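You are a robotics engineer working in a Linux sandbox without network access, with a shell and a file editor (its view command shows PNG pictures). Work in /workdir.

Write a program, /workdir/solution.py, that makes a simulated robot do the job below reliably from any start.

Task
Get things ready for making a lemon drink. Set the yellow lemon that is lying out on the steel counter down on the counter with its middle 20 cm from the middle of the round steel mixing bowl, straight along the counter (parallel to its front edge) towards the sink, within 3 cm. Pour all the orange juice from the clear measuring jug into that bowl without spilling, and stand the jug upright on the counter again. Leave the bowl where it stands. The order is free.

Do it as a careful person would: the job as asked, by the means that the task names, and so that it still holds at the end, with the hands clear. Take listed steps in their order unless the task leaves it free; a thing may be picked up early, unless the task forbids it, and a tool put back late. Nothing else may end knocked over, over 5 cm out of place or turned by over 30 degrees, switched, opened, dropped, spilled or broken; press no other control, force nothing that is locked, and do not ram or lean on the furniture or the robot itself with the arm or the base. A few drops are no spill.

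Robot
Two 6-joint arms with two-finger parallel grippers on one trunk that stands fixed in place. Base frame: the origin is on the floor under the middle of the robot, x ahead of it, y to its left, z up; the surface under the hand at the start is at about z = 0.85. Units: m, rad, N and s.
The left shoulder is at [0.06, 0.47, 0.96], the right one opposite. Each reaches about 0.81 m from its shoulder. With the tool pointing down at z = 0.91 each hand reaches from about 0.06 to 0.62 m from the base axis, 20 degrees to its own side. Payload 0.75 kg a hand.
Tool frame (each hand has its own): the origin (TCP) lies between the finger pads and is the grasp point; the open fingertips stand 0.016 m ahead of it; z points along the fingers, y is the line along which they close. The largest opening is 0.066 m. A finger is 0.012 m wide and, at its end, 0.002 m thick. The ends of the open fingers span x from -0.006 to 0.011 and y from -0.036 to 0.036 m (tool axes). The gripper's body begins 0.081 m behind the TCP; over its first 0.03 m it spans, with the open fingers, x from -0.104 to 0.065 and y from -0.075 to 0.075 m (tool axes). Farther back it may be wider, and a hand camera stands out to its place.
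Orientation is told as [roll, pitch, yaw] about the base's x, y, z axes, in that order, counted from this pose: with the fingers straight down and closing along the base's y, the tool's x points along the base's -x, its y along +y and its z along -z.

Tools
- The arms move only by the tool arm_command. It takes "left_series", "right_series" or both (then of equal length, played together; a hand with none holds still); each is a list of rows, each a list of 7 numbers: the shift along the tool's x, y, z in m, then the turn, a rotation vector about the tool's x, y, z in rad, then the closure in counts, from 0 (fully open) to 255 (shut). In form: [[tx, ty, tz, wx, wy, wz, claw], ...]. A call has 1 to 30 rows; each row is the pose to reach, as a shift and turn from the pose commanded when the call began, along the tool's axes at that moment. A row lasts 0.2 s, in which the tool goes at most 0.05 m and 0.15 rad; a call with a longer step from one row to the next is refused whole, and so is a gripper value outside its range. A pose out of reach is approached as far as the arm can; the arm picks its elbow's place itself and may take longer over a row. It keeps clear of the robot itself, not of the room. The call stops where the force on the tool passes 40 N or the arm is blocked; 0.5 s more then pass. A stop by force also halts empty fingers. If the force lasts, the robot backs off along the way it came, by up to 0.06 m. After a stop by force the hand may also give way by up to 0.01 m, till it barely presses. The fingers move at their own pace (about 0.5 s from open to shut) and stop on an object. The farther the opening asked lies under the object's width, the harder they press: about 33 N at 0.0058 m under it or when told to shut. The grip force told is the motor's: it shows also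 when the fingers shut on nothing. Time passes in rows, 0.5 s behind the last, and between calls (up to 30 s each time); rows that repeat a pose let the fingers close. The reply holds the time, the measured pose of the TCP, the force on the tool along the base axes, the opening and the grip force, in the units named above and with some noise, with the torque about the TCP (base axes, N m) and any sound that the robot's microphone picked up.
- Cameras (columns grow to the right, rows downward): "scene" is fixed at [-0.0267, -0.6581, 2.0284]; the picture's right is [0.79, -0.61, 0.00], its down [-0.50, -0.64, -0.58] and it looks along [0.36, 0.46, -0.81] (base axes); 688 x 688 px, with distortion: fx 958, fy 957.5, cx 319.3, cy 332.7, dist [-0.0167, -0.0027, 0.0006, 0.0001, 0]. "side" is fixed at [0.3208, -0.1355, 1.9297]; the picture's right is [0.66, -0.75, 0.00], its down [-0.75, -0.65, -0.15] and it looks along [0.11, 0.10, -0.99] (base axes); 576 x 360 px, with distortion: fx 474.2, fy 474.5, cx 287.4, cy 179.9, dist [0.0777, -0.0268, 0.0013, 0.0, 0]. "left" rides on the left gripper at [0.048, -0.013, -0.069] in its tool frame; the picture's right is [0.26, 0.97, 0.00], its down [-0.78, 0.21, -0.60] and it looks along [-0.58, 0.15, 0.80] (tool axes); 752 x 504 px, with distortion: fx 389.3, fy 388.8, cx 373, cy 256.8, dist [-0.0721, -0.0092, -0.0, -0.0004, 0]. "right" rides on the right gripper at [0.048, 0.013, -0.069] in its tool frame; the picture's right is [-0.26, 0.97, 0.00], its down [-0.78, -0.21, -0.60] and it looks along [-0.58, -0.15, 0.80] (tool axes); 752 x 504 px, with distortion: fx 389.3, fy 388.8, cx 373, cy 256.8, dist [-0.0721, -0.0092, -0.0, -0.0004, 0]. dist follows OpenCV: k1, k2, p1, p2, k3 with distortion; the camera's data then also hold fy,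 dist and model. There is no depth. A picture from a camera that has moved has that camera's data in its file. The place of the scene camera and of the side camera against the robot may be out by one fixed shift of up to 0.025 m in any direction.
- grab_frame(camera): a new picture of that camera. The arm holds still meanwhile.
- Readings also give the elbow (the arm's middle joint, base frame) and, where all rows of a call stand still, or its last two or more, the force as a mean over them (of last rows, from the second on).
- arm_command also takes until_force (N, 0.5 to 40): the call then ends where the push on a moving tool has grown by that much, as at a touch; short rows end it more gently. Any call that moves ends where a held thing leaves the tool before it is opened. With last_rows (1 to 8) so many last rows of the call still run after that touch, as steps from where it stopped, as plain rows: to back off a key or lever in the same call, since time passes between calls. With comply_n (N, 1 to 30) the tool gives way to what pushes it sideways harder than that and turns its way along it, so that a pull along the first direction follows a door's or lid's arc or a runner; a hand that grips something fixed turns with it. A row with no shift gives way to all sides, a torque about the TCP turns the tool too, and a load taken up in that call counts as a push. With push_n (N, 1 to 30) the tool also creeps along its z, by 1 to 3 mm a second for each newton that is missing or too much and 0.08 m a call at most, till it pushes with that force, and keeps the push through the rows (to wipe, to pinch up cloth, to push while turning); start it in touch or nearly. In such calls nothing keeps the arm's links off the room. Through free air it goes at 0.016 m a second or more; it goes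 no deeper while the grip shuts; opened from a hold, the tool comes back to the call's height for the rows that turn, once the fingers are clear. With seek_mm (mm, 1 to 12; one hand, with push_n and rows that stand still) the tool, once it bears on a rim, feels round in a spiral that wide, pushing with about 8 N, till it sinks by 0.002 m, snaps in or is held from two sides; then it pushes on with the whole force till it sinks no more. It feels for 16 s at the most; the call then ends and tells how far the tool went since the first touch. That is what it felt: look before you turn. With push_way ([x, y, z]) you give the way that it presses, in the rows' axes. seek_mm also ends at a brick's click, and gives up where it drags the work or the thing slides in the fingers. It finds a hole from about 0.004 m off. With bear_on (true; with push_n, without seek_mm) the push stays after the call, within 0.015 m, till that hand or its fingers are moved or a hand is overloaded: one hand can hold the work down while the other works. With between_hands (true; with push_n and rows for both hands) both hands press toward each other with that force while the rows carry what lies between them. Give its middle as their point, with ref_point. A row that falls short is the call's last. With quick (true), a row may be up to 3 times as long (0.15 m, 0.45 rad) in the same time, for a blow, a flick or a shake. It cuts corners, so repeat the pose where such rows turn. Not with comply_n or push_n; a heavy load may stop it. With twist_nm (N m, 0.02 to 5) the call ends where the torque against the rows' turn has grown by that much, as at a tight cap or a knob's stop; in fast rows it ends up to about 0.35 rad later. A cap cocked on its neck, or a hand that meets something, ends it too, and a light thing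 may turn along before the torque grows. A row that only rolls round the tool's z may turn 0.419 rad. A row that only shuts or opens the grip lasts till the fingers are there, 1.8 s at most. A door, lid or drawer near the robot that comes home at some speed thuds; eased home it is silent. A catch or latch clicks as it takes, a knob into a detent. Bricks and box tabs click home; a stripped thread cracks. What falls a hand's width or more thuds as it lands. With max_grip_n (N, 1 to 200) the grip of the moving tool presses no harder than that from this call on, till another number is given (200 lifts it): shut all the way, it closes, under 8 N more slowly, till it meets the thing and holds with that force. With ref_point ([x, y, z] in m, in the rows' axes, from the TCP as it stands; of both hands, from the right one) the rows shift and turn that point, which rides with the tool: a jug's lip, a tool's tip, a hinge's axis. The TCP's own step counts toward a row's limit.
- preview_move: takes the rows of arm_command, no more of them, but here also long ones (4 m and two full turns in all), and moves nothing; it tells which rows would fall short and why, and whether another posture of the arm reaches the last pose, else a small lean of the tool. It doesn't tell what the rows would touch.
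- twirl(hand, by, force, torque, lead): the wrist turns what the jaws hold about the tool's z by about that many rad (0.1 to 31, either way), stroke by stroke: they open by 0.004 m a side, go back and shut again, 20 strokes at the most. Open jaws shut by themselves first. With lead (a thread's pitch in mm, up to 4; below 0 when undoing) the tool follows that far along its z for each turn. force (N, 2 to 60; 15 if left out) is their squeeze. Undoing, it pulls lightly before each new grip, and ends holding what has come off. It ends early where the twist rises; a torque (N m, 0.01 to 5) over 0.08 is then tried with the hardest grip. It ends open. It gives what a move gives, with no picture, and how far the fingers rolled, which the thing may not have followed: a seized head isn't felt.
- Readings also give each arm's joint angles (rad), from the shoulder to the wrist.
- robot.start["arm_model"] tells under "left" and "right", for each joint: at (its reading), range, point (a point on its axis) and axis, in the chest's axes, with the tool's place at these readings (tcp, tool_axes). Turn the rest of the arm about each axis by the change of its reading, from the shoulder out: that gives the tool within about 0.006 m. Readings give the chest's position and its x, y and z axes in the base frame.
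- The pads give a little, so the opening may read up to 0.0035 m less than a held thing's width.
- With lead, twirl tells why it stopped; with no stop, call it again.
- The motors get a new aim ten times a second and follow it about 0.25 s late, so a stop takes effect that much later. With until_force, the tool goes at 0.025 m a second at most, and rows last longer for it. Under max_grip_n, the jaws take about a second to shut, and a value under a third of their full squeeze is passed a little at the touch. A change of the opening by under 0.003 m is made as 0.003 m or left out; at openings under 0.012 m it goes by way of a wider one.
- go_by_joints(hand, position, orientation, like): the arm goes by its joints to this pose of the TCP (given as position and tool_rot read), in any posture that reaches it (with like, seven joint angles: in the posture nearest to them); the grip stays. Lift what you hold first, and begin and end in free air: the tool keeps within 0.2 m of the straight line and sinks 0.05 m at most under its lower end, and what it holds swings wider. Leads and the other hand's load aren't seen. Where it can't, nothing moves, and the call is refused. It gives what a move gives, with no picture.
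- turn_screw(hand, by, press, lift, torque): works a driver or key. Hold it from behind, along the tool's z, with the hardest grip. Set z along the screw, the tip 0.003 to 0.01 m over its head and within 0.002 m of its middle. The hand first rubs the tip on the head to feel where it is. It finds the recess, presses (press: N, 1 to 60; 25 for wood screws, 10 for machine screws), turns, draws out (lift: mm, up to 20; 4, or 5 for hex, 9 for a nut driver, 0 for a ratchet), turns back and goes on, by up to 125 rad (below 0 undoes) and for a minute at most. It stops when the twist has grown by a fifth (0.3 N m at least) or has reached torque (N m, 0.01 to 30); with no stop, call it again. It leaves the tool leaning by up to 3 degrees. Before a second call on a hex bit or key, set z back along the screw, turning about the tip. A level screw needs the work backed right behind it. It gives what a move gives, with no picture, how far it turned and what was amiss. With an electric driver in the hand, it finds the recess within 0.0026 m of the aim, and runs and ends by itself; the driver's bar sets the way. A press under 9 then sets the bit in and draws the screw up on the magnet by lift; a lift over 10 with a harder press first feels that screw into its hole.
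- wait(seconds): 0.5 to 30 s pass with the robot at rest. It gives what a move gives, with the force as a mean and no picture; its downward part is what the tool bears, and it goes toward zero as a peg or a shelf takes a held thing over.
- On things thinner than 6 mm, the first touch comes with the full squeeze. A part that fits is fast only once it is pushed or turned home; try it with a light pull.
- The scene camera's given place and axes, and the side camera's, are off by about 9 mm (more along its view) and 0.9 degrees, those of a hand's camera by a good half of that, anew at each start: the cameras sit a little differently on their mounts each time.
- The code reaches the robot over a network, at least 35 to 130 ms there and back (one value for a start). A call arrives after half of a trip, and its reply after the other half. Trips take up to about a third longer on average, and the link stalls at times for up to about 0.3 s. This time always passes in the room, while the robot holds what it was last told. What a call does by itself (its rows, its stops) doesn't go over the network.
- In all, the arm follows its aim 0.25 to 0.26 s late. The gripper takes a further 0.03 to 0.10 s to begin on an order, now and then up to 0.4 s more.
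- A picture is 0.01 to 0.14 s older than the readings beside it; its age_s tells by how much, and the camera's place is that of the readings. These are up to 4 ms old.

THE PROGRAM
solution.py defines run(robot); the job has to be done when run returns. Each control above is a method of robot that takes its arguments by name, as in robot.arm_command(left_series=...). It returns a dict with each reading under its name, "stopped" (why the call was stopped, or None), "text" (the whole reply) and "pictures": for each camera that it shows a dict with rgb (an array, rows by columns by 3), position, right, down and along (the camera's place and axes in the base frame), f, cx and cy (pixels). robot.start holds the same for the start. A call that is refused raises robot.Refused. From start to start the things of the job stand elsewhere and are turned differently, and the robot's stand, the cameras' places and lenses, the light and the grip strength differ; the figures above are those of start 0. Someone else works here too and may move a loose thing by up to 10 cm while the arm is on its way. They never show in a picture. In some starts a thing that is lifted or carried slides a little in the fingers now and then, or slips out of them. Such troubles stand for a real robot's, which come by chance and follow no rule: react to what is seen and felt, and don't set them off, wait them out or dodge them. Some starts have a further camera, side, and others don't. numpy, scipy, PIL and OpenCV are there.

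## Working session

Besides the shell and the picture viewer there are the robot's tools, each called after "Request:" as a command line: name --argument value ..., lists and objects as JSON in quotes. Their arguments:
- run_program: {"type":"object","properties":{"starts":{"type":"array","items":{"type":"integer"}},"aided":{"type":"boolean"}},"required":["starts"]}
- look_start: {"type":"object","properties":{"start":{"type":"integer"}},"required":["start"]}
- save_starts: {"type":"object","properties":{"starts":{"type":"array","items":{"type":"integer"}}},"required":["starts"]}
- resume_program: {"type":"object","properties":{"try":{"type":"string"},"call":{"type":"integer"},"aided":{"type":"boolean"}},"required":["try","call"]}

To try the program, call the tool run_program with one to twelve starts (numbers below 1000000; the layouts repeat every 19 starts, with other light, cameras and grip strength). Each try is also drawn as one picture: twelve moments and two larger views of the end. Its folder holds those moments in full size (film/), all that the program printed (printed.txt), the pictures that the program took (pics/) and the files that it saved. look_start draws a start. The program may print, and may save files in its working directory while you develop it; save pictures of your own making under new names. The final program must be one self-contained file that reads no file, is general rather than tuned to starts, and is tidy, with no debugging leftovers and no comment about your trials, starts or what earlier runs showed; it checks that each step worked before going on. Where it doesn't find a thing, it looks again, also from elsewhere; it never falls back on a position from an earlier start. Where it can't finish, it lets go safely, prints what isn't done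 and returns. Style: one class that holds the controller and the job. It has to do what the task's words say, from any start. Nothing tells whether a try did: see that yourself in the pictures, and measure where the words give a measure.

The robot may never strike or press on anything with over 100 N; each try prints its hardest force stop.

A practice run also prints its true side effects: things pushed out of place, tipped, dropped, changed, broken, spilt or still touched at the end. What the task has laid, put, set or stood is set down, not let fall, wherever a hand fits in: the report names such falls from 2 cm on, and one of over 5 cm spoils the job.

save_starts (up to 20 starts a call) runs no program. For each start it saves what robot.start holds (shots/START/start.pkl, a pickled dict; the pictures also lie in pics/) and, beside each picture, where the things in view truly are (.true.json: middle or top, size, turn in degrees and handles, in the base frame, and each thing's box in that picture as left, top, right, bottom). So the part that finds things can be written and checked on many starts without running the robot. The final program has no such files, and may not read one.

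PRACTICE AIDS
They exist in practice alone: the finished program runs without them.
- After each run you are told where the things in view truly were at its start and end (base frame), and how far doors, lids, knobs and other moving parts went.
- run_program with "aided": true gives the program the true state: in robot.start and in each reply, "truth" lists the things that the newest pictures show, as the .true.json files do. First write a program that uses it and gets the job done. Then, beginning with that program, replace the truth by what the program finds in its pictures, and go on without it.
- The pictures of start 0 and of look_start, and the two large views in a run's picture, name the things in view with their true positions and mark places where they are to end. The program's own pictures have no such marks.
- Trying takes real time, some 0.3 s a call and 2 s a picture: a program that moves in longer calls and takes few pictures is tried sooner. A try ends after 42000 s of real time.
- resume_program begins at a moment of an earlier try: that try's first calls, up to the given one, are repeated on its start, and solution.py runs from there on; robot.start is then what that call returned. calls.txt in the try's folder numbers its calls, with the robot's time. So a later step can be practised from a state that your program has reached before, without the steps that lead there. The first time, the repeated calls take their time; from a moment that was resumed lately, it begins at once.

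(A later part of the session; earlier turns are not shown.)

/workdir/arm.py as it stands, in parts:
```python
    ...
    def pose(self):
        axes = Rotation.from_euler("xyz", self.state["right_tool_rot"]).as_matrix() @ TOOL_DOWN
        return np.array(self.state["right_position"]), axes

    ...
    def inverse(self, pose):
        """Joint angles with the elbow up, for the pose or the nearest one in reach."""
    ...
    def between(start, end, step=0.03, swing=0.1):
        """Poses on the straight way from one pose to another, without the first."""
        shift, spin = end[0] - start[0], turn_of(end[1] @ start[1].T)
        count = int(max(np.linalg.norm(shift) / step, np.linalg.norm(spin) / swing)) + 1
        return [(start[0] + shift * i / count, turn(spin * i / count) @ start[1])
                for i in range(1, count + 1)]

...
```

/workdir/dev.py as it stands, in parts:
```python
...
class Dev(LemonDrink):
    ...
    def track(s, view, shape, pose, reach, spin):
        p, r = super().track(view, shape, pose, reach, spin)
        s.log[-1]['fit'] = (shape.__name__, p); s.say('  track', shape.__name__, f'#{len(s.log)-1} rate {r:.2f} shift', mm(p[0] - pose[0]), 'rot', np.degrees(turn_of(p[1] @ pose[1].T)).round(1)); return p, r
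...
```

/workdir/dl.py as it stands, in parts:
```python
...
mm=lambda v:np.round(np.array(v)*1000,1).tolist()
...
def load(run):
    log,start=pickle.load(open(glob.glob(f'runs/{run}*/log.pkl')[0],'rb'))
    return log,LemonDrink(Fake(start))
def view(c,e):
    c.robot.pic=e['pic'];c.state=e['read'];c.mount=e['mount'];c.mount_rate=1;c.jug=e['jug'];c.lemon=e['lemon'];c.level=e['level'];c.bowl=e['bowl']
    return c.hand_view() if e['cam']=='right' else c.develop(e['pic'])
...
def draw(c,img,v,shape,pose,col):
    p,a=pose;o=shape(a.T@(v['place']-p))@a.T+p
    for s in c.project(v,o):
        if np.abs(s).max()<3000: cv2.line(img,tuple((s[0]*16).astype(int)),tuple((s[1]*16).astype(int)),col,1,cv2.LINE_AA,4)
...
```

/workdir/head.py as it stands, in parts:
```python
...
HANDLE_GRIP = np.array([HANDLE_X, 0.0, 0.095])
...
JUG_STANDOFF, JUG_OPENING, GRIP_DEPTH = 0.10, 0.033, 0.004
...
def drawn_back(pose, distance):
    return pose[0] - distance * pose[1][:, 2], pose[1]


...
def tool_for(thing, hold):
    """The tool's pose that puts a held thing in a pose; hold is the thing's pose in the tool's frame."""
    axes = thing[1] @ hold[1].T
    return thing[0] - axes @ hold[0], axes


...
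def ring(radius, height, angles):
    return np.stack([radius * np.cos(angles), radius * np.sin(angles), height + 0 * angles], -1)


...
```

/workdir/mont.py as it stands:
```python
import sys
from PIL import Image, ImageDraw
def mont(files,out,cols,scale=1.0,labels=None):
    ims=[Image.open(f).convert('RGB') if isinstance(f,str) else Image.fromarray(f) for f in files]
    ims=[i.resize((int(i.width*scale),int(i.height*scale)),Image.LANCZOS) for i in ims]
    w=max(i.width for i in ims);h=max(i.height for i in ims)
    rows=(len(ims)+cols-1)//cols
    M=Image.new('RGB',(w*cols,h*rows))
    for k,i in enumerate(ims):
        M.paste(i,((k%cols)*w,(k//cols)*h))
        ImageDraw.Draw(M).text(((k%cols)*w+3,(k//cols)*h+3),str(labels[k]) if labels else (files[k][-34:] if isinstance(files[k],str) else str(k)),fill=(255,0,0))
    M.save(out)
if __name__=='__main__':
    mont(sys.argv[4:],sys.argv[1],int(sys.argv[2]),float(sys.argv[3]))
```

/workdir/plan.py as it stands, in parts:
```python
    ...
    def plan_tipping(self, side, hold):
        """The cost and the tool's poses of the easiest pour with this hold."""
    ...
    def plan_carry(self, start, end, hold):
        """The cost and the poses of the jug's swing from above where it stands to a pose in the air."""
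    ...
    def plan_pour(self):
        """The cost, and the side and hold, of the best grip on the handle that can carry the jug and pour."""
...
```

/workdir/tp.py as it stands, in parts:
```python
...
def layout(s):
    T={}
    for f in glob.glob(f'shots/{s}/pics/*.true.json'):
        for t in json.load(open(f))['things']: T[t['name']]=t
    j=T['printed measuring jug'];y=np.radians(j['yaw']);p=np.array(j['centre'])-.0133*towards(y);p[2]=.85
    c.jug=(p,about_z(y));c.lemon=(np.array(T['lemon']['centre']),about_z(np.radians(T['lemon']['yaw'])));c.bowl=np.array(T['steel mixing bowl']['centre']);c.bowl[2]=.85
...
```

```bash
cd /workdir && grep -v "tip tilt" runs/011_start33/printed.txt | head -50; for s in 22 45 31 54; do echo == $s; grep -v "tip tilt" runs/011_start$s/printed.txt | head -11; done
```

```text
[4]   track bowl_shape #0 rate 0.43 shift [44, -30, 1] rot [-4.2 -4.7 -1.2]
[4] bowl [0.508 0.108 0.85 ] mount [6, 1, -7] 0.57 shifts {'scene': [20, -13, 0], 'side': [18, 0, 0]} ('err', [2, 12])
[11]   jug_in #1 match 0.48 juice 0.52
[11] jug [ 0.436 -0.383  0.849] 123 level 0.0285 ('err', [7, -1, 0], 1)
[15]   track filled_jug_shape #2 rate 0.47 shift [-9, -24, -7] rot [-6.7 -0.3  1.4]
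[20]   track filled_jug_shape #3 rate 0.36 shift [6, 17, 6] rot [ 1.1 -2.   0. ]
[24]   track filled_jug_shape #4 rate 0.41 shift [8, -2, -3] rot [ 0.5 -1.6 -0.2]
[30]   pre-shut jug [19, -5, 0] -4 handle in read tool [-7, -24, 3]
[31] took jug w 0.0095 dip 32 twist [6.7 0.4 0. ] ('nudged', [16, 0, 1], -4)
pour_juice: there is no free way from the jug to the bowl
[31]   down printed measuring jug [0.439, -0.371, 0.923] tilt 0 foot 0.85 trail [2, 1, 2]
[39] lemon [ 0.434 -0.136  0.879] miss {'scene': [-73, -46], 'side': [-74, -41]} ('true miss', [-71, -43])
[39] take lemon bearing 56 dip 65
[50]   lemon_near #8 ([-5, -21, -14], 74, 0.32)
[57]   lemon_near #9 ([-5, 7, 1], 73, 0.29)
[63]   lemon_near #10 ([-1, 2, 3], 73, 0.24)
[71] took lemon w 0.0514 13.0 ('nudged', [-1, 1, 1], 'tcp-lemon', [-7, 8, -12])
[86]   down lemon [0.515, -0.089, 0.879] tilt 5 foot 0.847 trail [-16, -51, -5]
[96] lemon [ 0.509 -0.076  0.879] miss {'scene': [9, 16], 'side': [7, 17]} ('true miss', [11, 17])
[99]   jug_in #14 match 0.50 juice 0.41
[99] jug [ 0.443 -0.384  0.847] 119 level 0.028 ('err', [-2, -1, -2], 1)
[99] TURN JUG for plan_pour
[102]   track filled_jug_shape #15 rate 0.46 shift [-12, -38, -8] rot [-6.2  2.  -0.2]
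[112]   track filled_jug_shape #16 rate 0.48 shift [1, 0, 0] rot [-0.2 -0.1  0.1]
[119]   track filled_jug_shape #17 rate 0.46 shift [-2, -1, 0] rot [-0.3 -0.1  1.1]
[126]   pre-shut jug [0, 0, 0] 0 handle in read tool [-4, 125, 152]
[128] took jug w 0.0 dip 90 twist [ 6.2 -2.   0. ] ('nudged', [0, 0, 0], 0)
[149]   down printed measuring jug [0.439, -0.371, 0.922] tilt 0 foot 0.85 trail [-32, 33, -136]
[155]   jug_in #21 None
[160]   jug_in #22 match 0.47 juice 0.67
[163]   jug_in #23 match 0.45 juice 0.27
[167]   jug_in #24 None
[173]   jug_in #25 None
[176]   jug_in #26 None
[179]   jug_in #27 None
[182]   jug_in #28 None
[188]   jug_in #29 None
[194]   jug_in #30 None
pour_juice: the jug was not found standing upright
[201] lemon [ 0.509 -0.076  0.879] miss {'scene': [9, 16], 'side': [7, 17]} ('true miss', [11, 17])
[201] take lemon bearing 53 dip 55
[211]   lemon_near #31 None
lay_lemon: the lemon is no longer as it was seen
[218]   jug_in #32 None
[222]   jug_in #33 None
[225]   jug_in #34 None
[228]   jug_in #35 None
[230]   jug_in #36 None
[233]   jug_in #37 None
[235]   jug_in #38 None
== 22
[6]   track bowl_shape #0 rate 0.41 shift [-21, -1, 11] rot [ 2.2  1.1 -2.9]
[6] bowl [0.476 0.162 0.85 ] mount [5, 7, 7] 0.52 shifts {'scene': [-20, 0, 0], 'side': [-11, -25, 0]} ('err', [3, 3])
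[12]   jug_in #1 match 0.49 juice 0.50
[12] jug [ 0.452 -0.211  0.852] -82 level 0.031 ('err', [0, 2, 2], -3)
[16]   track filled_jug_shape #2 rate 0.38 shift [-2, 14, 6] rot [ 3.2 -0.6  0.4]
[23]   track filled_jug_shape #3 rate 0.26 shift [-6, 0, -9] rot [-0.8  1.6  0.5]
[28]   track filled_jug_shape #4 rate 0.39 shift [-6, -2, -4] rot [ 0.7  0.8 -1. ]
[31]   pre-shut jug [0, 0, 0] 0 handle in read tool [-15, -3, 9]
[32] took jug w 0.0096 dip 25 twist [-3.2  0.6  0. ] ('nudged', [0, 1, 1], 0)
[40]    staged tilt 12 read 2 centre true-read [20, -4, -15] gap (39, 'lipz', 162, 'lip', [-47, -126]) trail [0, 4, 10] F 19 w 0.0102
[40] tip span 0.573 bowl [0.476 0.161 0.85 ]
== 45
[4]   track bowl_shape #0 rate 0.41 shift [9, -22, -17] rot [-4.5  0.7  1.1]
[4] bowl [0.484 0.199 0.85 ] mount [3, 2, -1] 0.6 shifts {'scene': [13, 0, 0], 'side': [13, 7, 0]} ('err', [3, 2])
[12]   jug_in #1 match 0.44 juice 0.54
[12] jug [ 0.41  -0.376  0.848] -55 level 0.0275 ('err', [5, 1, -2], 2)
[17]   track filled_jug_shape #2 rate 0.42 shift [-18, 6, -4] rot [-0.8  2.   0.9]
[22]   track filled_jug_shape #3 rate 0.27 shift [9, 1, 6] rot [-0.1 -2.7 -0. ]
[27]   track filled_jug_shape #4 rate 0.33 shift [1, -5, -4] rot [ 0.1 -0.6 -0.3]
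[30]   pre-shut jug [2, 3, 1] 2 handle in read tool [3, -6, -2]
[32] took jug w 0.0094 dip 25 twist [ 0.8 -2.   0. ] ('nudged', [0, 4, 1], 3)
[46]    staged tilt 4 read 0 centre true-read [-4, 8, 2] gap (49, 'lipz', 176, 'lip', [-75, -135]) trail [1, 4, 6] F 19 w 0.0094
[46] tip span 0.575 bowl [0.484 0.198 0.85 ]
== 31
[6]   track bowl_shape #0 rate 0.46 shift [-4, -8, -2] rot [-1.5 -0.6  1.8]
[6] bowl [0.456 0.221 0.85 ] mount [-7, 1, 6] 0.53 shifts {'scene': [-8, -23, 0], 'side': [-8, 24, 0]} ('err', [-3, 8])
[13]   jug_in #1 match 0.51 juice 0.51
[13] jug [ 0.391 -0.264  0.851] 75 level 0.023 ('err', [4, 2, 2], 1)
[18]   track filled_jug_shape #2 rate 0.42 shift [-2, -1, 4] rot [-0.9 -0.1  0.4]
[23]   track filled_jug_shape #3 rate 0.33 shift [-1, -1, -1] rot [-1.  -0.5 -0.6]
[26]   track filled_jug_shape #4 rate 0.29 shift [0, -4, 1] rot [-1.2  0.3 -1. ]
[30]   pre-shut jug [3, -2, 0] -2 handle in read tool [-2, -4, 1]
[31] took jug w 0.0088 dip 25 twist [0.9 0.1 0. ] ('nudged', [5, -1, 1], -1)
[42]    staged tilt 8 read 1 centre true-read [-2, 4, -10] gap (49, 'lipz', 162, 'lip', [-96, -116]) trail [0, 1, 13] F 19 w 0.0088
[42] tip span 0.58 bowl [0.456 0.221 0.85 ]
== 54
[6]   track bowl_shape #0 rate 0.43 shift [-11, -12, 11] rot [-0.7 -1.3 -1. ]
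[6] bowl [0.511 0.218 0.85 ] mount [4, -2, -3] 0.63 shifts {'scene': [-13, -17, 0], 'side': [-22, 0, 0]} ('err', [-7, 11])
[12]   jug_in #1 match 0.54 juice 0.43
[12] jug [ 0.434 -0.173  0.853] 170 level 0.0275 ('err', [2, 7, 3], 2)
[19]   track filled_jug_shape #2 rate 0.51 shift [6, -6, 3] rot [-0.3 -2.9  0.6]
[24]   track filled_jug_shape #3 rate 0.38 shift [-1, -5, -7] rot [-1.1  0.4 -2.3]
[28]   track filled_jug_shape #4 rate 0.43 shift [-1, -4, -1] rot [ 0.5 -0.9 -1.2]
[33]   pre-shut jug [0, 0, 0] 0 handle in read tool [-8, -4, -2]
[34] took jug w 0.0085 dip 20 twist [0.3 2.9 0. ] ('nudged', [0, 0, 1], 0)
[44]    staged tilt 7 read 1 centre true-read [-1, 6, -8] gap (65, 'lipz', 163, 'lip', [-117, -124]) trail [0, 1, 13] F 16 w 0.0089
[44] tip span 0.575 bowl [0.511 0.218 0.85 ]
```

View /workdir/runs/011_start54/film.png

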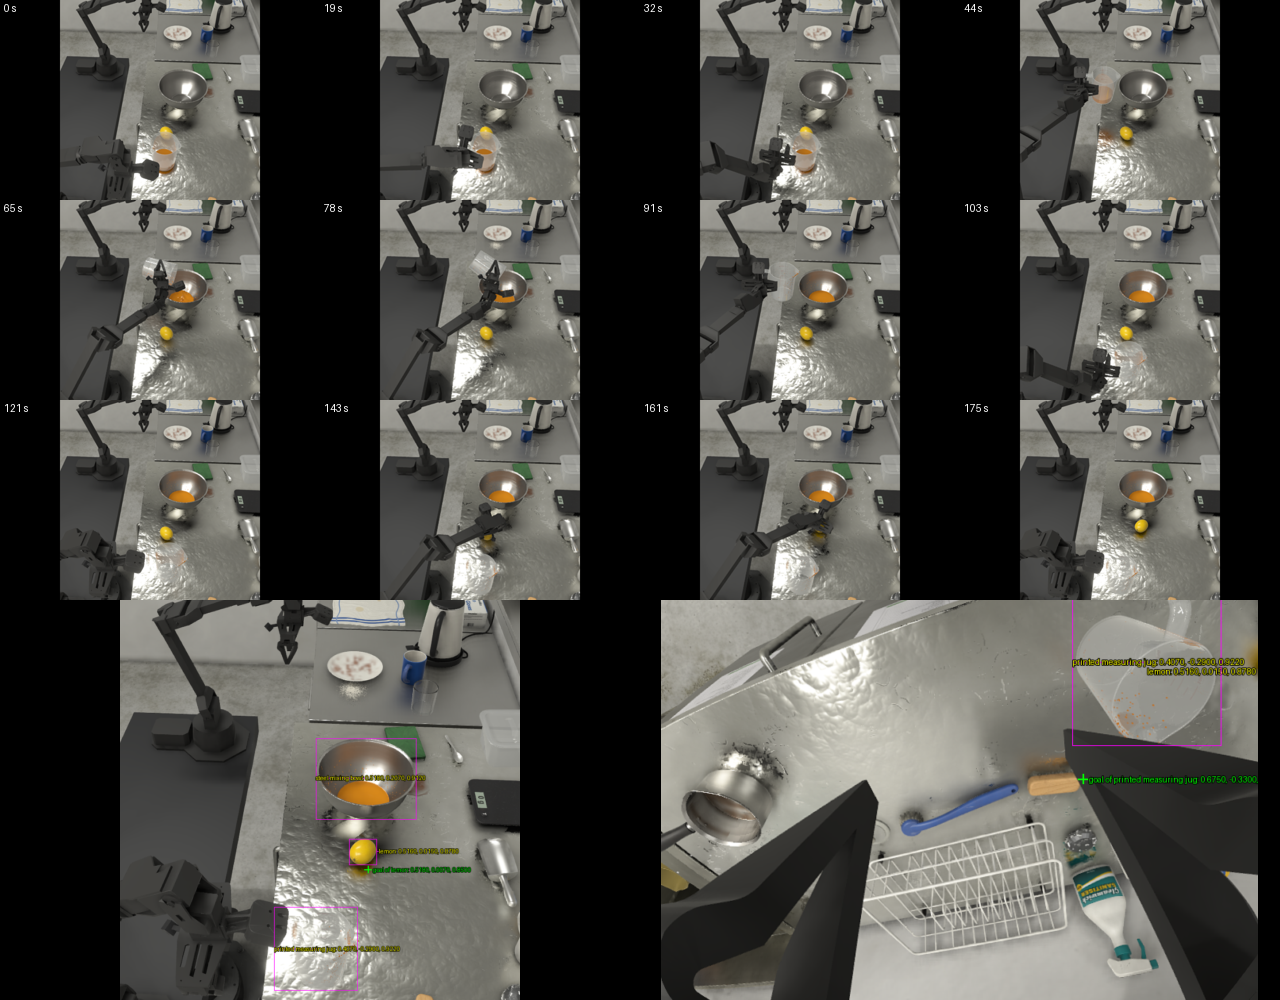

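```bash
cd /workdir && cat > t8.py <<'E'
from dl import *
log,c=load(sys.argv[1])
print(np.degrees(c.limits).round(0).tolist())
for i,e in enumerate(log[:int(sys.argv[3])]):
    if i<int(sys.argv[2]) or e['tag']=='tip': continue
    c.state=e['read'];q=np.delete(e['read']['right_joint angles'],2)
    j=e['truth']['printed measuring jug'];p,a=c.pose()
    print(i,e['tag'],round(e['read']['clock']),'jug',j['centre'],j['yaw'],'tcp',p,'q',np.degrees(q).round(0),'cmd-q',np.degrees(c.inverse(e['aim'])-q).round(0),'q3',e['read']['right_joint angles'][2],'F',np.round(e['read']['right_ft_force']))
E
python3 t8.py 011_start33 0 26; python3 t8.py 011_start54 25 40;  python3 t8.py 011_start22 25 40
```

```text
[[-175.0, 175.0], [-104.0, 70.0], [2.0, 178.0], [-175.0, 175.0], [-105.0, 126.0], [-175.0, 175.0]]
0 view 4 jug [0.422, -0.371, 0.922] 122.0 tcp [ 0.33  -0.058  1.169] q [58.  5. 70. -3. 69.  5.] cmd-q [ 0.  0.  1.  0. -1. -0.] q3 0.0 F [2. 2. 8.]
1 view 11 jug [0.422, -0.371, 0.922] 122.0 tcp [ 0.354 -0.37   1.15 ] q [ 20. -13.  88.  -1.  96.   8.] cmd-q [ 0. -1.  0. -0.  0.  0.] q3 0.0 F [12.  5.  9.]
2 view 15 jug [0.422, -0.371, 0.922] 122.0 tcp [ 0.296 -0.414  1.057] q [ -3. -43. 133.  23.  63. -43.] cmd-q [ 0. -0.  0. -0. -1.  0.] q3 0.0 F [9. 1. 7.]
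3 view 20 jug [0.422, -0.371, 0.922] 122.0 tcp [ 0.306 -0.347  0.994] q [ 21. -44. 155.  29.  18. -41.] cmd-q [ 1. -1.  0. -1. -1.  1.] q3 0.0 F [9. 3. 5.]
4 view 24 jug [0.422, -0.371, 0.922] 122.0 tcp [ 0.346 -0.306  0.97 ] q [ 29. -27. 151.  44.   1. -52.] cmd-q [ -2.   1.   0.  51.   1. -51.] q3 0.0 F [-11.  -4.  -5.]
5 pre 30 jug [0.442, -0.376, 0.922] 118.0 tcp [ 0.385 -0.289  0.938] q [ 28. -12. 147. -15. -10.   6.] cmd-q [   0.    0.   -0.  179.   20. -180.] q3 0.0 F [-6. -5. -5.]
6 shut 31 jug [0.439, -0.371, 0.923] 118.0 tcp [ 0.384 -0.288  0.938] q [ 28. -12. 147. -19. -10.   9.] cmd-q [   0.    0.   -0.  183.   19. -183.] q3 0.0 F [-5. -3. -0.]
7 down 31 jug [0.439, -0.371, 0.923] 118.0 tcp [ 0.384 -0.288  0.938] q [ 28. -12. 147. -19. -10.   9.] cmd-q [   0.    0.   -0.  183.   19. -183.] q3 0.0 F [-5. -3. -0.]
8 view 50 jug [0.439, -0.371, 0.922] 118.0 tcp [ 0.397 -0.185  0.976] q [  37.    3.  106. -169.  -47.  154.] cmd-q [  -3.   -6.    1.  180.  101. -175.] q3 0.0 F [ 0.  2. -7.]
9 view 57 jug [0.439, -0.371, 0.922] 118.0 tcp [ 0.419 -0.169  0.917] q [  36.   12.  106. -166.  -38.  149.] cmd-q [  -3.   -6.    5.  179.   81. -173.] q3 0.0 F [4. 2. 3.]
10 view 63 jug [0.439, -0.371, 0.922] 118.0 tcp [ 0.42  -0.152  0.892] q [  38.   17.  105. -167.  -34.  151.] cmd-q [  -3.   -6.    5.  180.   73. -174.] q3 0.0 F [-9. -5.  2.]
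11 pre 69 jug [0.439, -0.371, 0.922] 118.0 tcp [ 0.427 -0.138  0.867] q [  39.   21.  103. -167.  -31.  152.] cmd-q [  -3.   -6.    6.  180.   67. -175.] q3 0.0 F [-8. -7.  2.]
12 shut 71 jug [0.439, -0.371, 0.922] 118.0 tcp [ 0.427 -0.138  0.867] q [  39.   21.  103. -166.  -31.  151.] cmd-q [  -3.   -6.    6.  180.   67. -174.] q3 0.0 F [-4. -4.  3.]
13 down 86 jug [0.439, -0.371, 0.922] 118.0 tcp [ 0.508 -0.077  0.868] q [  40.   34.   85. -174.  -25.  169.] cmd-q [  -3.   -6.    9.  179.   50. -174.] q3 0.0 F [-7. -4.  7.]
14 view 99 jug [0.439, -0.371, 0.922] 118.0 tcp [ 0.337 -0.445  1.195] q [   2.  -20.   85. -175.  -99.  173.] cmd-q [  18.    7.    2.  174.  195. -164.] q3 0.0 F [ 1. -2.  9.]
15 view 102 jug [0.439, -0.371, 0.922] 118.0 tcp [ 0.341 -0.443  1.191] q [   2.  -19.   86. -175.  -99.  175.] cmd-q [ 44.  49. -31. 145. 215. -56.] q3 0.0 F [-4.  0. -1.]
16 view 112 jug [0.439, -0.371, 0.922] 118.0 tcp [ 0.368 -0.439  1.185] q [   3.  -12.   80. -175. -102.  175.] cmd-q [ 17.  14.  10. 171. 195. -67.] q3 0.0 F [-2. -1.  0.]
17 view 119 jug [0.439, -0.371, 0.922] 118.0 tcp [ 0.382 -0.435  1.125] q [   3.  -12.   92. -175.  -91.  175.] cmd-q [ 16.  14.   9. 171. 173. -67.] q3 0.0 F [9. 2. 7.]
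18 pre 126 jug [0.439, -0.371, 0.922] 118.0 tcp [ 0.39  -0.437  1.085] q [   3.  -12.   99. -175.  -82.  174.] cmd-q [ 15.  15.  10. 170. 156. -66.] q3 0.0 F [-6.  0. -0.]
19 shut 128 jug [0.439, -0.371, 0.922] 118.0 tcp [ 0.391 -0.437  1.085] q [   3.  -12.   99. -175.  -82.  174.] cmd-q [ 15.  15.  10. 171. 156. -66.] q3 0.0 F [-4. -1.  0.]
20 down 149 jug [0.439, -0.371, 0.922] 118.0 tcp [ 0.417 -0.433  1.081] q [   3.   -8.   95. -175.  -81.  175.] cmd-q [ 12.  10.  15. 170. 154. -71.] q3 0.0 F [12. -0.  8.]
21 view 155 jug [0.439, -0.371, 0.922] 118.0 tcp [ 0.392 -0.445  1.196] q [  -0.   -7.   72. -172. -105.  153.] cmd-q [  14.   -6.   15.  172.  201. -151.] q3 0.0 F [-13.   2. -15.]
22 view 160 jug [0.439, -0.371, 0.922] 118.0 tcp [ 0.38  -0.423  1.197] q [   4.   -8.   73. -173. -105.  156.] cmd-q [  16.   -4.   13.  171.  201. -149.] q3 0.0 F [14.  1. 12.]
23 view 163 jug [0.439, -0.371, 0.922] 118.0 tcp [ 0.379 -0.524  1.168] q [ -17.   -7.   78. -167. -104.  113.] cmd-q [  13.  -14.   21.  173.  197. -151.] q3 0.0 F [3. 0. 9.]
24 view 167 jug [0.439, -0.371, 0.922] 118.0 tcp [ 0.378 -0.425  1.191] q [   3.   -9.   75. -172. -104.  156.] cmd-q [  16.   -4.   11.  171.  201. -148.] q3 0.0 F [ -1.  -1. -10.]
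25 view 173 jug [0.439, -0.371, 0.922] 118.0 tcp [0.356 0.065 1.109] q [  60.   16.   77. -173.  -28.  170.] cmd-q [  -5.   27.  -32.  160.   66. -156.] q3 0.0 F [2. 3. 8.]
[[-175.0, 175.0], [-104.0, 70.0], [2.0, 178.0], [-175.0, 175.0], [-105.0, 126.0], [-175.0, 175.0]]
25 inhand2 91 jug [0.307, 0.068, 1.107] -179.0 tcp [0.226 0.07  1.133] q [ 64.   7.  93.  68.  29. -75.] cmd-q [-0. -3.  0.  1. -0. -1.] q3 0.0 F [10. 15. -1.]
26 down 106 jug [0.442, -0.234, 0.923] 169.0 tcp [ 0.36  -0.219  0.939] q [  14.    8.  137.   98.   60. -146.] cmd-q [ 0.  1.  0.  1.  1. -1.] q3 0.0 F [-1.  1.  5.]
27 view 116 jug [0.442, -0.233, 0.922] 169.0 tcp [ 0.369 -0.233  1.143] q [40.  3. 70. -5. 99. 27.] cmd-q [-0. -2.  0.  0. -0.  0.] q3 0.0 F [13. 12. 10.]
28 view 128 jug [0.407, -0.29, 0.922] 169.0 tcp [ 0.473 -0.092  0.979] q [ 34.  45.  39.  24.  95. -85.] cmd-q [ 0.  1. -2.  1.  0.  0.] q3 0.0 F [-21. -15.  -5.]
29 view 134 jug [0.407, -0.29, 0.922] 169.0 tcp [ 0.455 -0.053  0.933] q [ 38.  47.  45.  25.  86. -85.] cmd-q [-0. -3. -1.  1.  0. -0.] q3 0.0 F [ 1.  2. -8.]
30 view 140 jug [0.407, -0.29, 0.922] 169.0 tcp [ 0.447 -0.043  0.907] q [ 39.  47.  49.  25.  81. -86.] cmd-q [ 0. -0.  0.  1. -0. -0.] q3 0.0 F [1. 1. 4.]
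31 pre 143 jug [0.407, -0.29, 0.922] 169.0 tcp [ 0.439 -0.032  0.877] q [ 41.  49.  52.  25.  76. -86.] cmd-q [ 0.  0.  0.  1.  0. -0.] q3 0.0 F [4. 2. 5.]
32 shut 146 jug [0.407, -0.29, 0.922] 169.0 tcp [ 0.438 -0.031  0.874] q [ 41.  49.  52.  26.  77. -87.] cmd-q [ 0. -0.  0.  1. -0. -0.] q3 0.0 F [ 1. -1.  5.]
33 down 161 jug [0.407, -0.29, 0.922] 169.0 tcp [0.512 0.017 0.877] q [ 44.  48.  58.  14.  41. -23.] cmd-q [-0.  0.  1.  1. -0. -1.] q3 0.0 F [-1.  0.  8.]
[[-175.0, 175.0], [-104.0, 70.0], [2.0, 178.0], [-175.0, 175.0], [-105.0, 126.0], [-175.0, 175.0]]
25 inhand2 87 jug [0.46, -0.057, 1.104] -59.0 tcp [ 0.493 -0.121  1.136] q [ 45.   4.  93. -43.  24.  48.] cmd-q [-0. -3.  1.  1. -1. -0.] q3 0.0 F [12. 15.  1.]
26 down 98 jug [0.464, -0.254, 0.922] -77.0 tcp [ 0.469 -0.333  0.935] q [  25.    3.  141. -153.   33.  167.] cmd-q [ 0.  1.  0. -0.  0.  0.] q3 0.0 F [ 2.  1. 11.]
27 view 108 jug [0.464, -0.254, 0.922] -77.0 tcp [ 0.365 -0.245  1.157] q [ 39.   1.  71.  -5. 100.  27.] cmd-q [-0.  1. -1.  1.  0. -0.] q3 0.0 F [-12. -11. -15.]
28 view 119 jug [0.464, -0.254, 0.922] -77.0 tcp [ 0.26  -0.072  0.983] q [ 74.  13.  92. -26.  70.  81.] cmd-q [-0.  0.  0.  1. -0. -0.] q3 0.0 F [-0.  2.  7.]
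29 view 122 jug [0.464, -0.254, 0.922] -77.0 tcp [ 0.293 -0.066  0.935] q [ 70.  18.  94. -27.  61.  80.] cmd-q [-0.  0.  0.  1. -0. -0.] q3 0.0 F [1. 4. 7.]
30 view 124 jug [0.464, -0.254, 0.922] -77.0 tcp [ 0.306 -0.067  0.907] q [ 68.  21.  95. -27.  57.  80.] cmd-q [-0.  0. -0.  0. -0.  0.] q3 0.0 F [0. 4. 7.]
31 pre 126 jug [0.464, -0.254, 0.922] -77.0 tcp [ 0.32  -0.07   0.879] q [ 66.  24.  96. -29.  53.  81.] cmd-q [ 0.  0. -0.  0. -0.  0.] q3 0.0 F [1. 5. 6.]
32 shut 128 jug [0.464, -0.254, 0.922] -77.0 tcp [ 0.321 -0.07   0.878] q [ 66.  24.  96. -29.  53.  82.] cmd-q [ 0.  0. -0.  1.  0. -0.] q3 0.0 F [-3. -5.  4.]
33 down 140 jug [0.464, -0.254, 0.922] -77.0 tcp [ 0.471 -0.038  0.88 ] q [ 44.  37.  72.  10.  46. -21.] cmd-q [-0.  0.  1.  1. -1. -0.] q3 0.0 F [ 5.  5. 11.]
```

```bash
cd /workdir && cat > t9.py <<'E'
from dl import *
ims=[]
for run in ['011_start22','011_start45','011_start31','011_start33','011_start54']:
    log,c=load(run)
    i=[k for k,e in enumerate(log) if e['tag']=='pre'][0]
    # jug in tool frame by last track, moved with readings
    e=log[i-1];v=view(c,e);p,a=c.pose();jp,ja=e['fit'][1]
    print(run,'last view: handle in tool',mm(a.T@(jp+ja@HANDLE_GRIP-p)))
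    for k in (i,i+1):
        e=log[k];v=view(c,e);p,a=c.pose()
        o=p+a@[0,0,-GRIP_DEPTH]-ja@HANDLE_GRIP
        pose,r=c.track(v,c.filled_jug_shape,(o,ja),.012,.02)
        h=a.T@(pose[0]+pose[1]@HANDLE_GRIP-p)
        rim=(ring(.06,.145,np.arange(0,6.28,.02))@pose[1].T+pose[0]-p)@a
        rim=rim[abs(rim[:,1])<.075];n=rim[rim[:,2].argmin()]
        print('  ',e['tag'],round(r,2),'handle in tool',mm(h),'nearest rim pt',mm(n),'up in tool',np.round(a.T@pose[1][:,2],2),'hx',np.round(a.T@pose[1][:,0],2))
        img=e['pic']['rgb'].copy();draw(c,img,v,c.filled_jug_shape,pose,(0,0,255));ims.append(img)
mont(ims,'v/a.png',4,.55)
E
python3 t9.py
```

```text
011_start22 last view: handle in tool [7.1, -0.2, 36.2]
   pre 0.42 handle in tool [1.5, -1.1, -0.2] nearest rim pt [-20.2, 74.3, -72.2] up in tool [-0.9  -0.01 -0.43] hx [ 0.01 -1.   -0.01]
   shut 0.37 handle in tool [0.1, 0.6, -2.2] nearest rim pt [-21.5, 74.6, -74.2] up in tool [-0.9  -0.   -0.43] hx [ 0.01 -1.   -0.  ]
011_start45 last view: handle in tool [6.0, -2.6, 37.8]
   pre 0.39 handle in tool [1.2, -0.9, 1.1] nearest rim pt [-19.0, 73.9, -72.0] up in tool [-0.9  -0.   -0.44] hx [-0. -1.  0.]
   shut 0.24 handle in tool [1.2, 0.4, 0.2] nearest rim pt [-18.6, 73.9, -72.9] up in tool [-0.9   0.01 -0.43] hx [-0.01 -1.    0.01]
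011_start31 last view: handle in tool [-0.2, -3.6, 46.1]
   pre 0.27 handle in tool [-3.3, -0.7, -1.5] nearest rim pt [-23.8, -74.8, -79.3] up in tool [-0.91  0.02 -0.42] hx [-0.    1.    0.06]
   shut 0.29 handle in tool [-3.1, 0.9, -1.9] nearest rim pt [-23.7, -73.9, -79.0] up in tool [-0.91  0.02 -0.42] hx [-0.    1.    0.05]
011_start33 last view: handle in tool [4.4, -8.7, 46.5]
   pre 0.43 handle in tool [-10.9, -2.6, 4.6] nearest rim pt [-19.2, -74.1, -71.0] up in tool [-0.82  0.   -0.57] hx [-0.01  1.    0.02]
   shut 0.45 handle in tool [-10.6, 0.3, 4.1] nearest rim pt [-16.5, -75.0, -73.7] up in tool [-0.81  0.   -0.58] hx [-0.02  1.    0.03]
011_start54 last view: handle in tool [1.8, 2.3, 38.0]
   pre 0.42 handle in tool [0.1, 0.7, -3.3] nearest rim pt [-25.1, -74.9, -78.2] up in tool [-0.93  0.02 -0.37] hx [0.01 1.   0.03]
   shut 0.45 handle in tool [-1.6, 0.7, -2.9] nearest rim pt [-28.1, -74.1, -76.8] up in tool [-0.94  0.01 -0.35] hx [-0.    1.    0.03]
```

View /workdir/v/a.png

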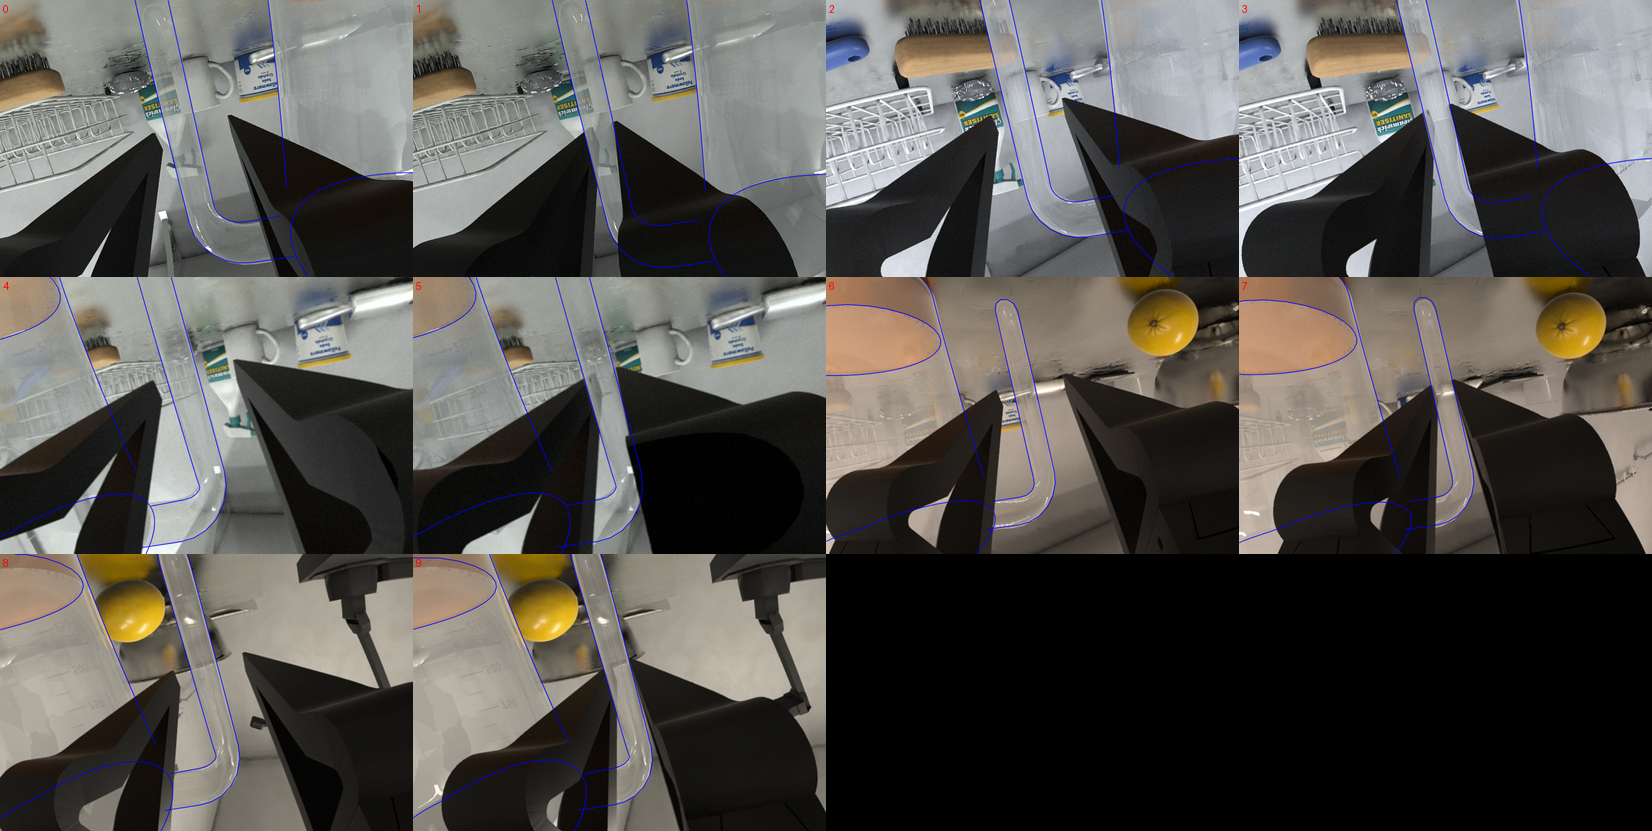

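```bash
cd /workdir && python3 t8.py 011_start31 26 40 | cut -c1-220; tail -22 runs/011_start31/calls.txt; cat tp.py; cat > t10.py <<'E'
exec(open('tp.py').read().split('for s in')[0])
for s in range(19):
    layout(s);cost,plan=c.plan_pour();side,hold=plan;tc,poses=c.plan_tipping(side,hold);g=tool_for(c.jug,hold)
    way=c.plan_carry(g,poses[0],hold)[1]
    f=lambda P:np.degrees([c.inverse(p)[3:] for p in P])
    A=f([drawn_back(g,b) for b in (.1,.05,0)]);L=f(c.between(g,way[0]));W=f(way);T=f(poses)
    print(s,side,round(cost,1),'dip',round(np.degrees(np.arcsin(-hold[1][2,2]))),'lift',round(way[0][0][2]-g[0][2],2),'grip',A[-1].round(),'minbend appr/lift/swing/tip',[round(X[:,1].min()) for X in (A,L,W,T)],'max tw/roll',[round(abs(np.vstack([A,L,W,T])[:,k]).max()) for k in (0,2)])
E
python3 t10.py
```

```text
[[-175.0, 175.0], [-104.0, 70.0], [2.0, 178.0], [-175.0, 175.0], [-105.0, 126.0], [-175.0, 175.0]]
26 down 102 jug [0.396, -0.266, 0.925] 74.0 tcp [ 0.418 -0.186  0.949] q [ 61.  18. 113. -80.  64. 125.] cmd-q [ 0.  0.  0. -0. -0.  1.] q3 0.0 F [1. 5. 7.]
27 view 111 jug [0.397, -0.268, 0.922] 76.0 tcp [ 0.296 -0.277  1.154] q [ 43. -12.  86.  -6. 100.  30.] cmd-q [-1. -1. -1.  1.  1. -1.] q3 0.0 F [-1.  0. -9.]
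28 view 122 jug [0.397, -0.268, 0.922] 76.0 tcp [ 0.409 -0.1    0.992] q [ 42.  26.  67.  13.  80. -68.] cmd-q [ 0. -0.  0.  1. -1. -0.] q3 0.0 F [-7. -6. -1.]
29 view 124 jug [0.397, -0.268, 0.922] 76.0 tcp [ 0.399 -0.06   0.937] q [ 45.  32.  68.  14.  73. -65.] cmd-q [ 0.  0. -1.  1. -0. -0.] q3 0.0 F [-14. -14.  -2.]
30 view 129 jug [0.397, -0.268, 0.922] 76.0 tcp [ 0.397 -0.052  0.907] q [ 46.  35.  69.  14.  70. -65.] cmd-q [ 0. -1. -0.  1. -0.  0.] q3 0.0 F [-13. -13.  -5.]
31 pre 132 jug [0.397, -0.268, 0.922] 76.0 tcp [ 0.395 -0.043  0.879] q [ 47.  37.  71.  14.  65. -65.] cmd-q [ 0. -0.  1.  1. -0. -0.] q3 0.0 F [1. 0. 4.]
32 shut 133 jug [0.397, -0.268, 0.922] 76.0 tcp [ 0.394 -0.043  0.878] q [ 47.  37.  71.  14.  65. -65.] cmd-q [ 0. -0.  1.  1. -0. -0.] q3 0.0 F [5. 4. 6.]
33 down 146 jug [0.397, -0.268, 0.922] 76.0 tcp [0.457 0.024 0.883] q [ 46.  50.  48.  19.  63. -50.] cmd-q [-0. -3.  1.  1. -0. -0.] q3 0.0 F [21. 21. -1.]
95 131.6 s grab_frame
96 133.4 s arm_command
97 133.5 s grab_frame
98 134.6 s arm_command
99 135.6 s arm_command
100 136.4 s arm_command
101 138.4 s arm_command
102 139.8 s arm_command
103 140.5 s arm_command
104 141.3 s arm_command
105 142.1 s arm_command
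106 143.0 s arm_command
107 143.7 s arm_command
108 145.7 s arm_command
109 145.7 s grab_frame
110 147.1 s arm_command
111 148.8 s arm_command
112 150.0 s arm_command
113 154.9 s arm_command
114 155.0 s grab_frame
115 155.1 s grab_frame
116 157.3 s arm_command
import pickle,sys,json,glob,time
exec(''.join(open(f).read() for f in('head.py','arm.py','vision.py','plan.py','job.py')))
np.set_printoptions(precision=3,suppress=True,linewidth=200)
mm=lambda v:np.round(np.array(v)*1000).astype(int).tolist()
class Fake:
    def __init__(s,start): s.start=start
c=LemonDrink(Fake(pickle.load(open('shots/0/start.pkl','rb'))));c.level=.028
def layout(s):
    T={}
    for f in glob.glob(f'shots/{s}/pics/*.true.json'):
        for t in json.load(open(f))['things']: T[t['name']]=t
    j=T['printed measuring jug'];y=np.radians(j['yaw']);p=np.array(j['centre'])-.0133*towards(y);p[2]=.85
    c.jug=(p,about_z(y));c.lemon=(np.array(T['lemon']['centre']),about_z(np.radians(T['lemon']['yaw'])));c.bowl=np.array(T['steel mixing bowl']['centre']);c.bowl[2]=.85
if __name__=='__main__':
  for s in range(19):
    layout(s);t=time.time();cost,plan=c.plan_pour();side,hold=plan;tc,poses=c.plan_tipping(side,hold);c.aim=poses[0]
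    t1=time.time();st=c.plan_stand(hold);t2=time.time();sh=mm(st[0]-c.jug[0]),round(heading(c.jug[1].T@st[1][:,0]),1);c.jug=st
    d=pickle.load(open(f'shots/{s}/start.pkl','rb'));e=LemonDrink(Fake(d));e.glance(d['pictures'])
    print(s,side,round(cost,1),'stand',sh,'lemon',round(c.plan_lemon()[0],1),'t',round(t1-t,1),round(t2-t1,1),{n:(mm((p[0]-c.lemon[0]-e.seen_bowl[n]+c.bowl)[:2]),round((np.degrees(heading(c.lemon[1].T@p[1][:,0]))+90)%180-90)) for n,p in e.seen_lemon.items()})Traceback (most recent call last):
  File "/workdir/t10.py", line 1, in <module>
    exec(open('tp.py').read().split('for s in')[0])
    ~~~~^^^^^^^^^^^^^^^^^^^^^^^^^^^^^^^^^^^^^^^^^^^
  File "<string>", line 15
    
    ^
IndentationError: expected an indented block after 'if' statement on line 14
```

```bash
cd /workdir && sed -i '1s/.*/from tp import */' t10.py && python3 t10.py
```

```text
0 1 2.3 dip 25 lift 0.17 grip [-64.  82. 128.] minbend appr/lift/swing/tip [82, 84, 22, 22] max tw/roll [138, 128]
1 -1 3.4 dip 25 lift 0.17 grip [-74.  70. 131.] minbend appr/lift/swing/tip [70, 72, 13, 30] max tw/roll [146, 131]
2 -1 1.0 dip 32 lift 0.17 grip [-61.  75. 126.] minbend appr/lift/swing/tip [75, 78, 23, 23] max tw/roll [124, 126]
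3 1 1.9 dip 25 lift 0.12 grip [-144.   28.  155.] minbend appr/lift/swing/tip [27, 17, 17, 21] max tw/roll [144, 155]
4 -1 0.7 dip 32 lift 0.17 grip [-54.  85. 128.] minbend appr/lift/swing/tip [85, 87, 26, 25] max tw/roll [137, 128]
5 -1 4.6 dip 25 lift 0.17 grip [-80.  61. 123.] minbend appr/lift/swing/tip [61, 62, 14, 30] max tw/roll [146, 123]
6 -1 3.7 dip 25 lift 0.17 grip [-73.  70. 121.] minbend appr/lift/swing/tip [70, 72, 14, 30] max tw/roll [146, 121]
7 1 3.3 dip 25 lift 0.17 grip [ 103.   47. -136.] minbend appr/lift/swing/tip [47, 45, 12, 22] max tw/roll [138, 136]
8 1 0.7 dip 32 lift 0.17 grip [  53.   86. -130.] minbend appr/lift/swing/tip [86, 89, 26, 26] max tw/roll [136, 130]
9 -1 6.9 dip 25 lift 0.08 grip [-67.  75.  96.] minbend appr/lift/swing/tip [75, 76, 14, 30] max tw/roll [145, 97]
10 1 3.9 dip 25 lift 0.17 grip [ 148.   30. -159.] minbend appr/lift/swing/tip [25, 15, 11, 22] max tw/roll [148, 159]
11 1 2.5 dip 32 lift 0.12 grip [  57.   86. -111.] minbend appr/lift/swing/tip [86, 88, 24, 24] max tw/roll [146, 111]
12 -1 3.2 dip 25 lift 0.17 grip [-76.  66. 124.] minbend appr/lift/swing/tip [66, 67, 14, 30] max tw/roll [146, 124]
13 1 1.6 dip 32 lift 0.17 grip [ 132.   15. -141.] minbend appr/lift/swing/tip [14, 11, 25, 26] max tw/roll [136, 141]
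14 -1 2.8 dip 32 lift 0.17 grip [ 154.   15. -159.] minbend appr/lift/swing/tip [9, 7, 22, 23] max tw/roll [154, 159]
15 -1 2.5 dip 25 lift 0.17 grip [  91.   55. -134.] minbend appr/lift/swing/tip [55, 55, 22, 22] max tw/roll [138, 134]
16 -1 4.5 dip 20 lift 0.17 grip [ 111.   50. -143.] minbend appr/lift/swing/tip [50, 46, 28, 28] max tw/roll [150, 143]
17 1 0.9 dip 32 lift 0.17 grip [-106.   30.  129.] minbend appr/lift/swing/tip [30, 29, 23, 23] max tw/roll [123, 129]
18 -1 1.9 dip 32 lift 0.17 grip [-94.  39. 125.] minbend appr/lift/swing/tip [39, 39, 22, 28] max tw/roll [134, 125]
```

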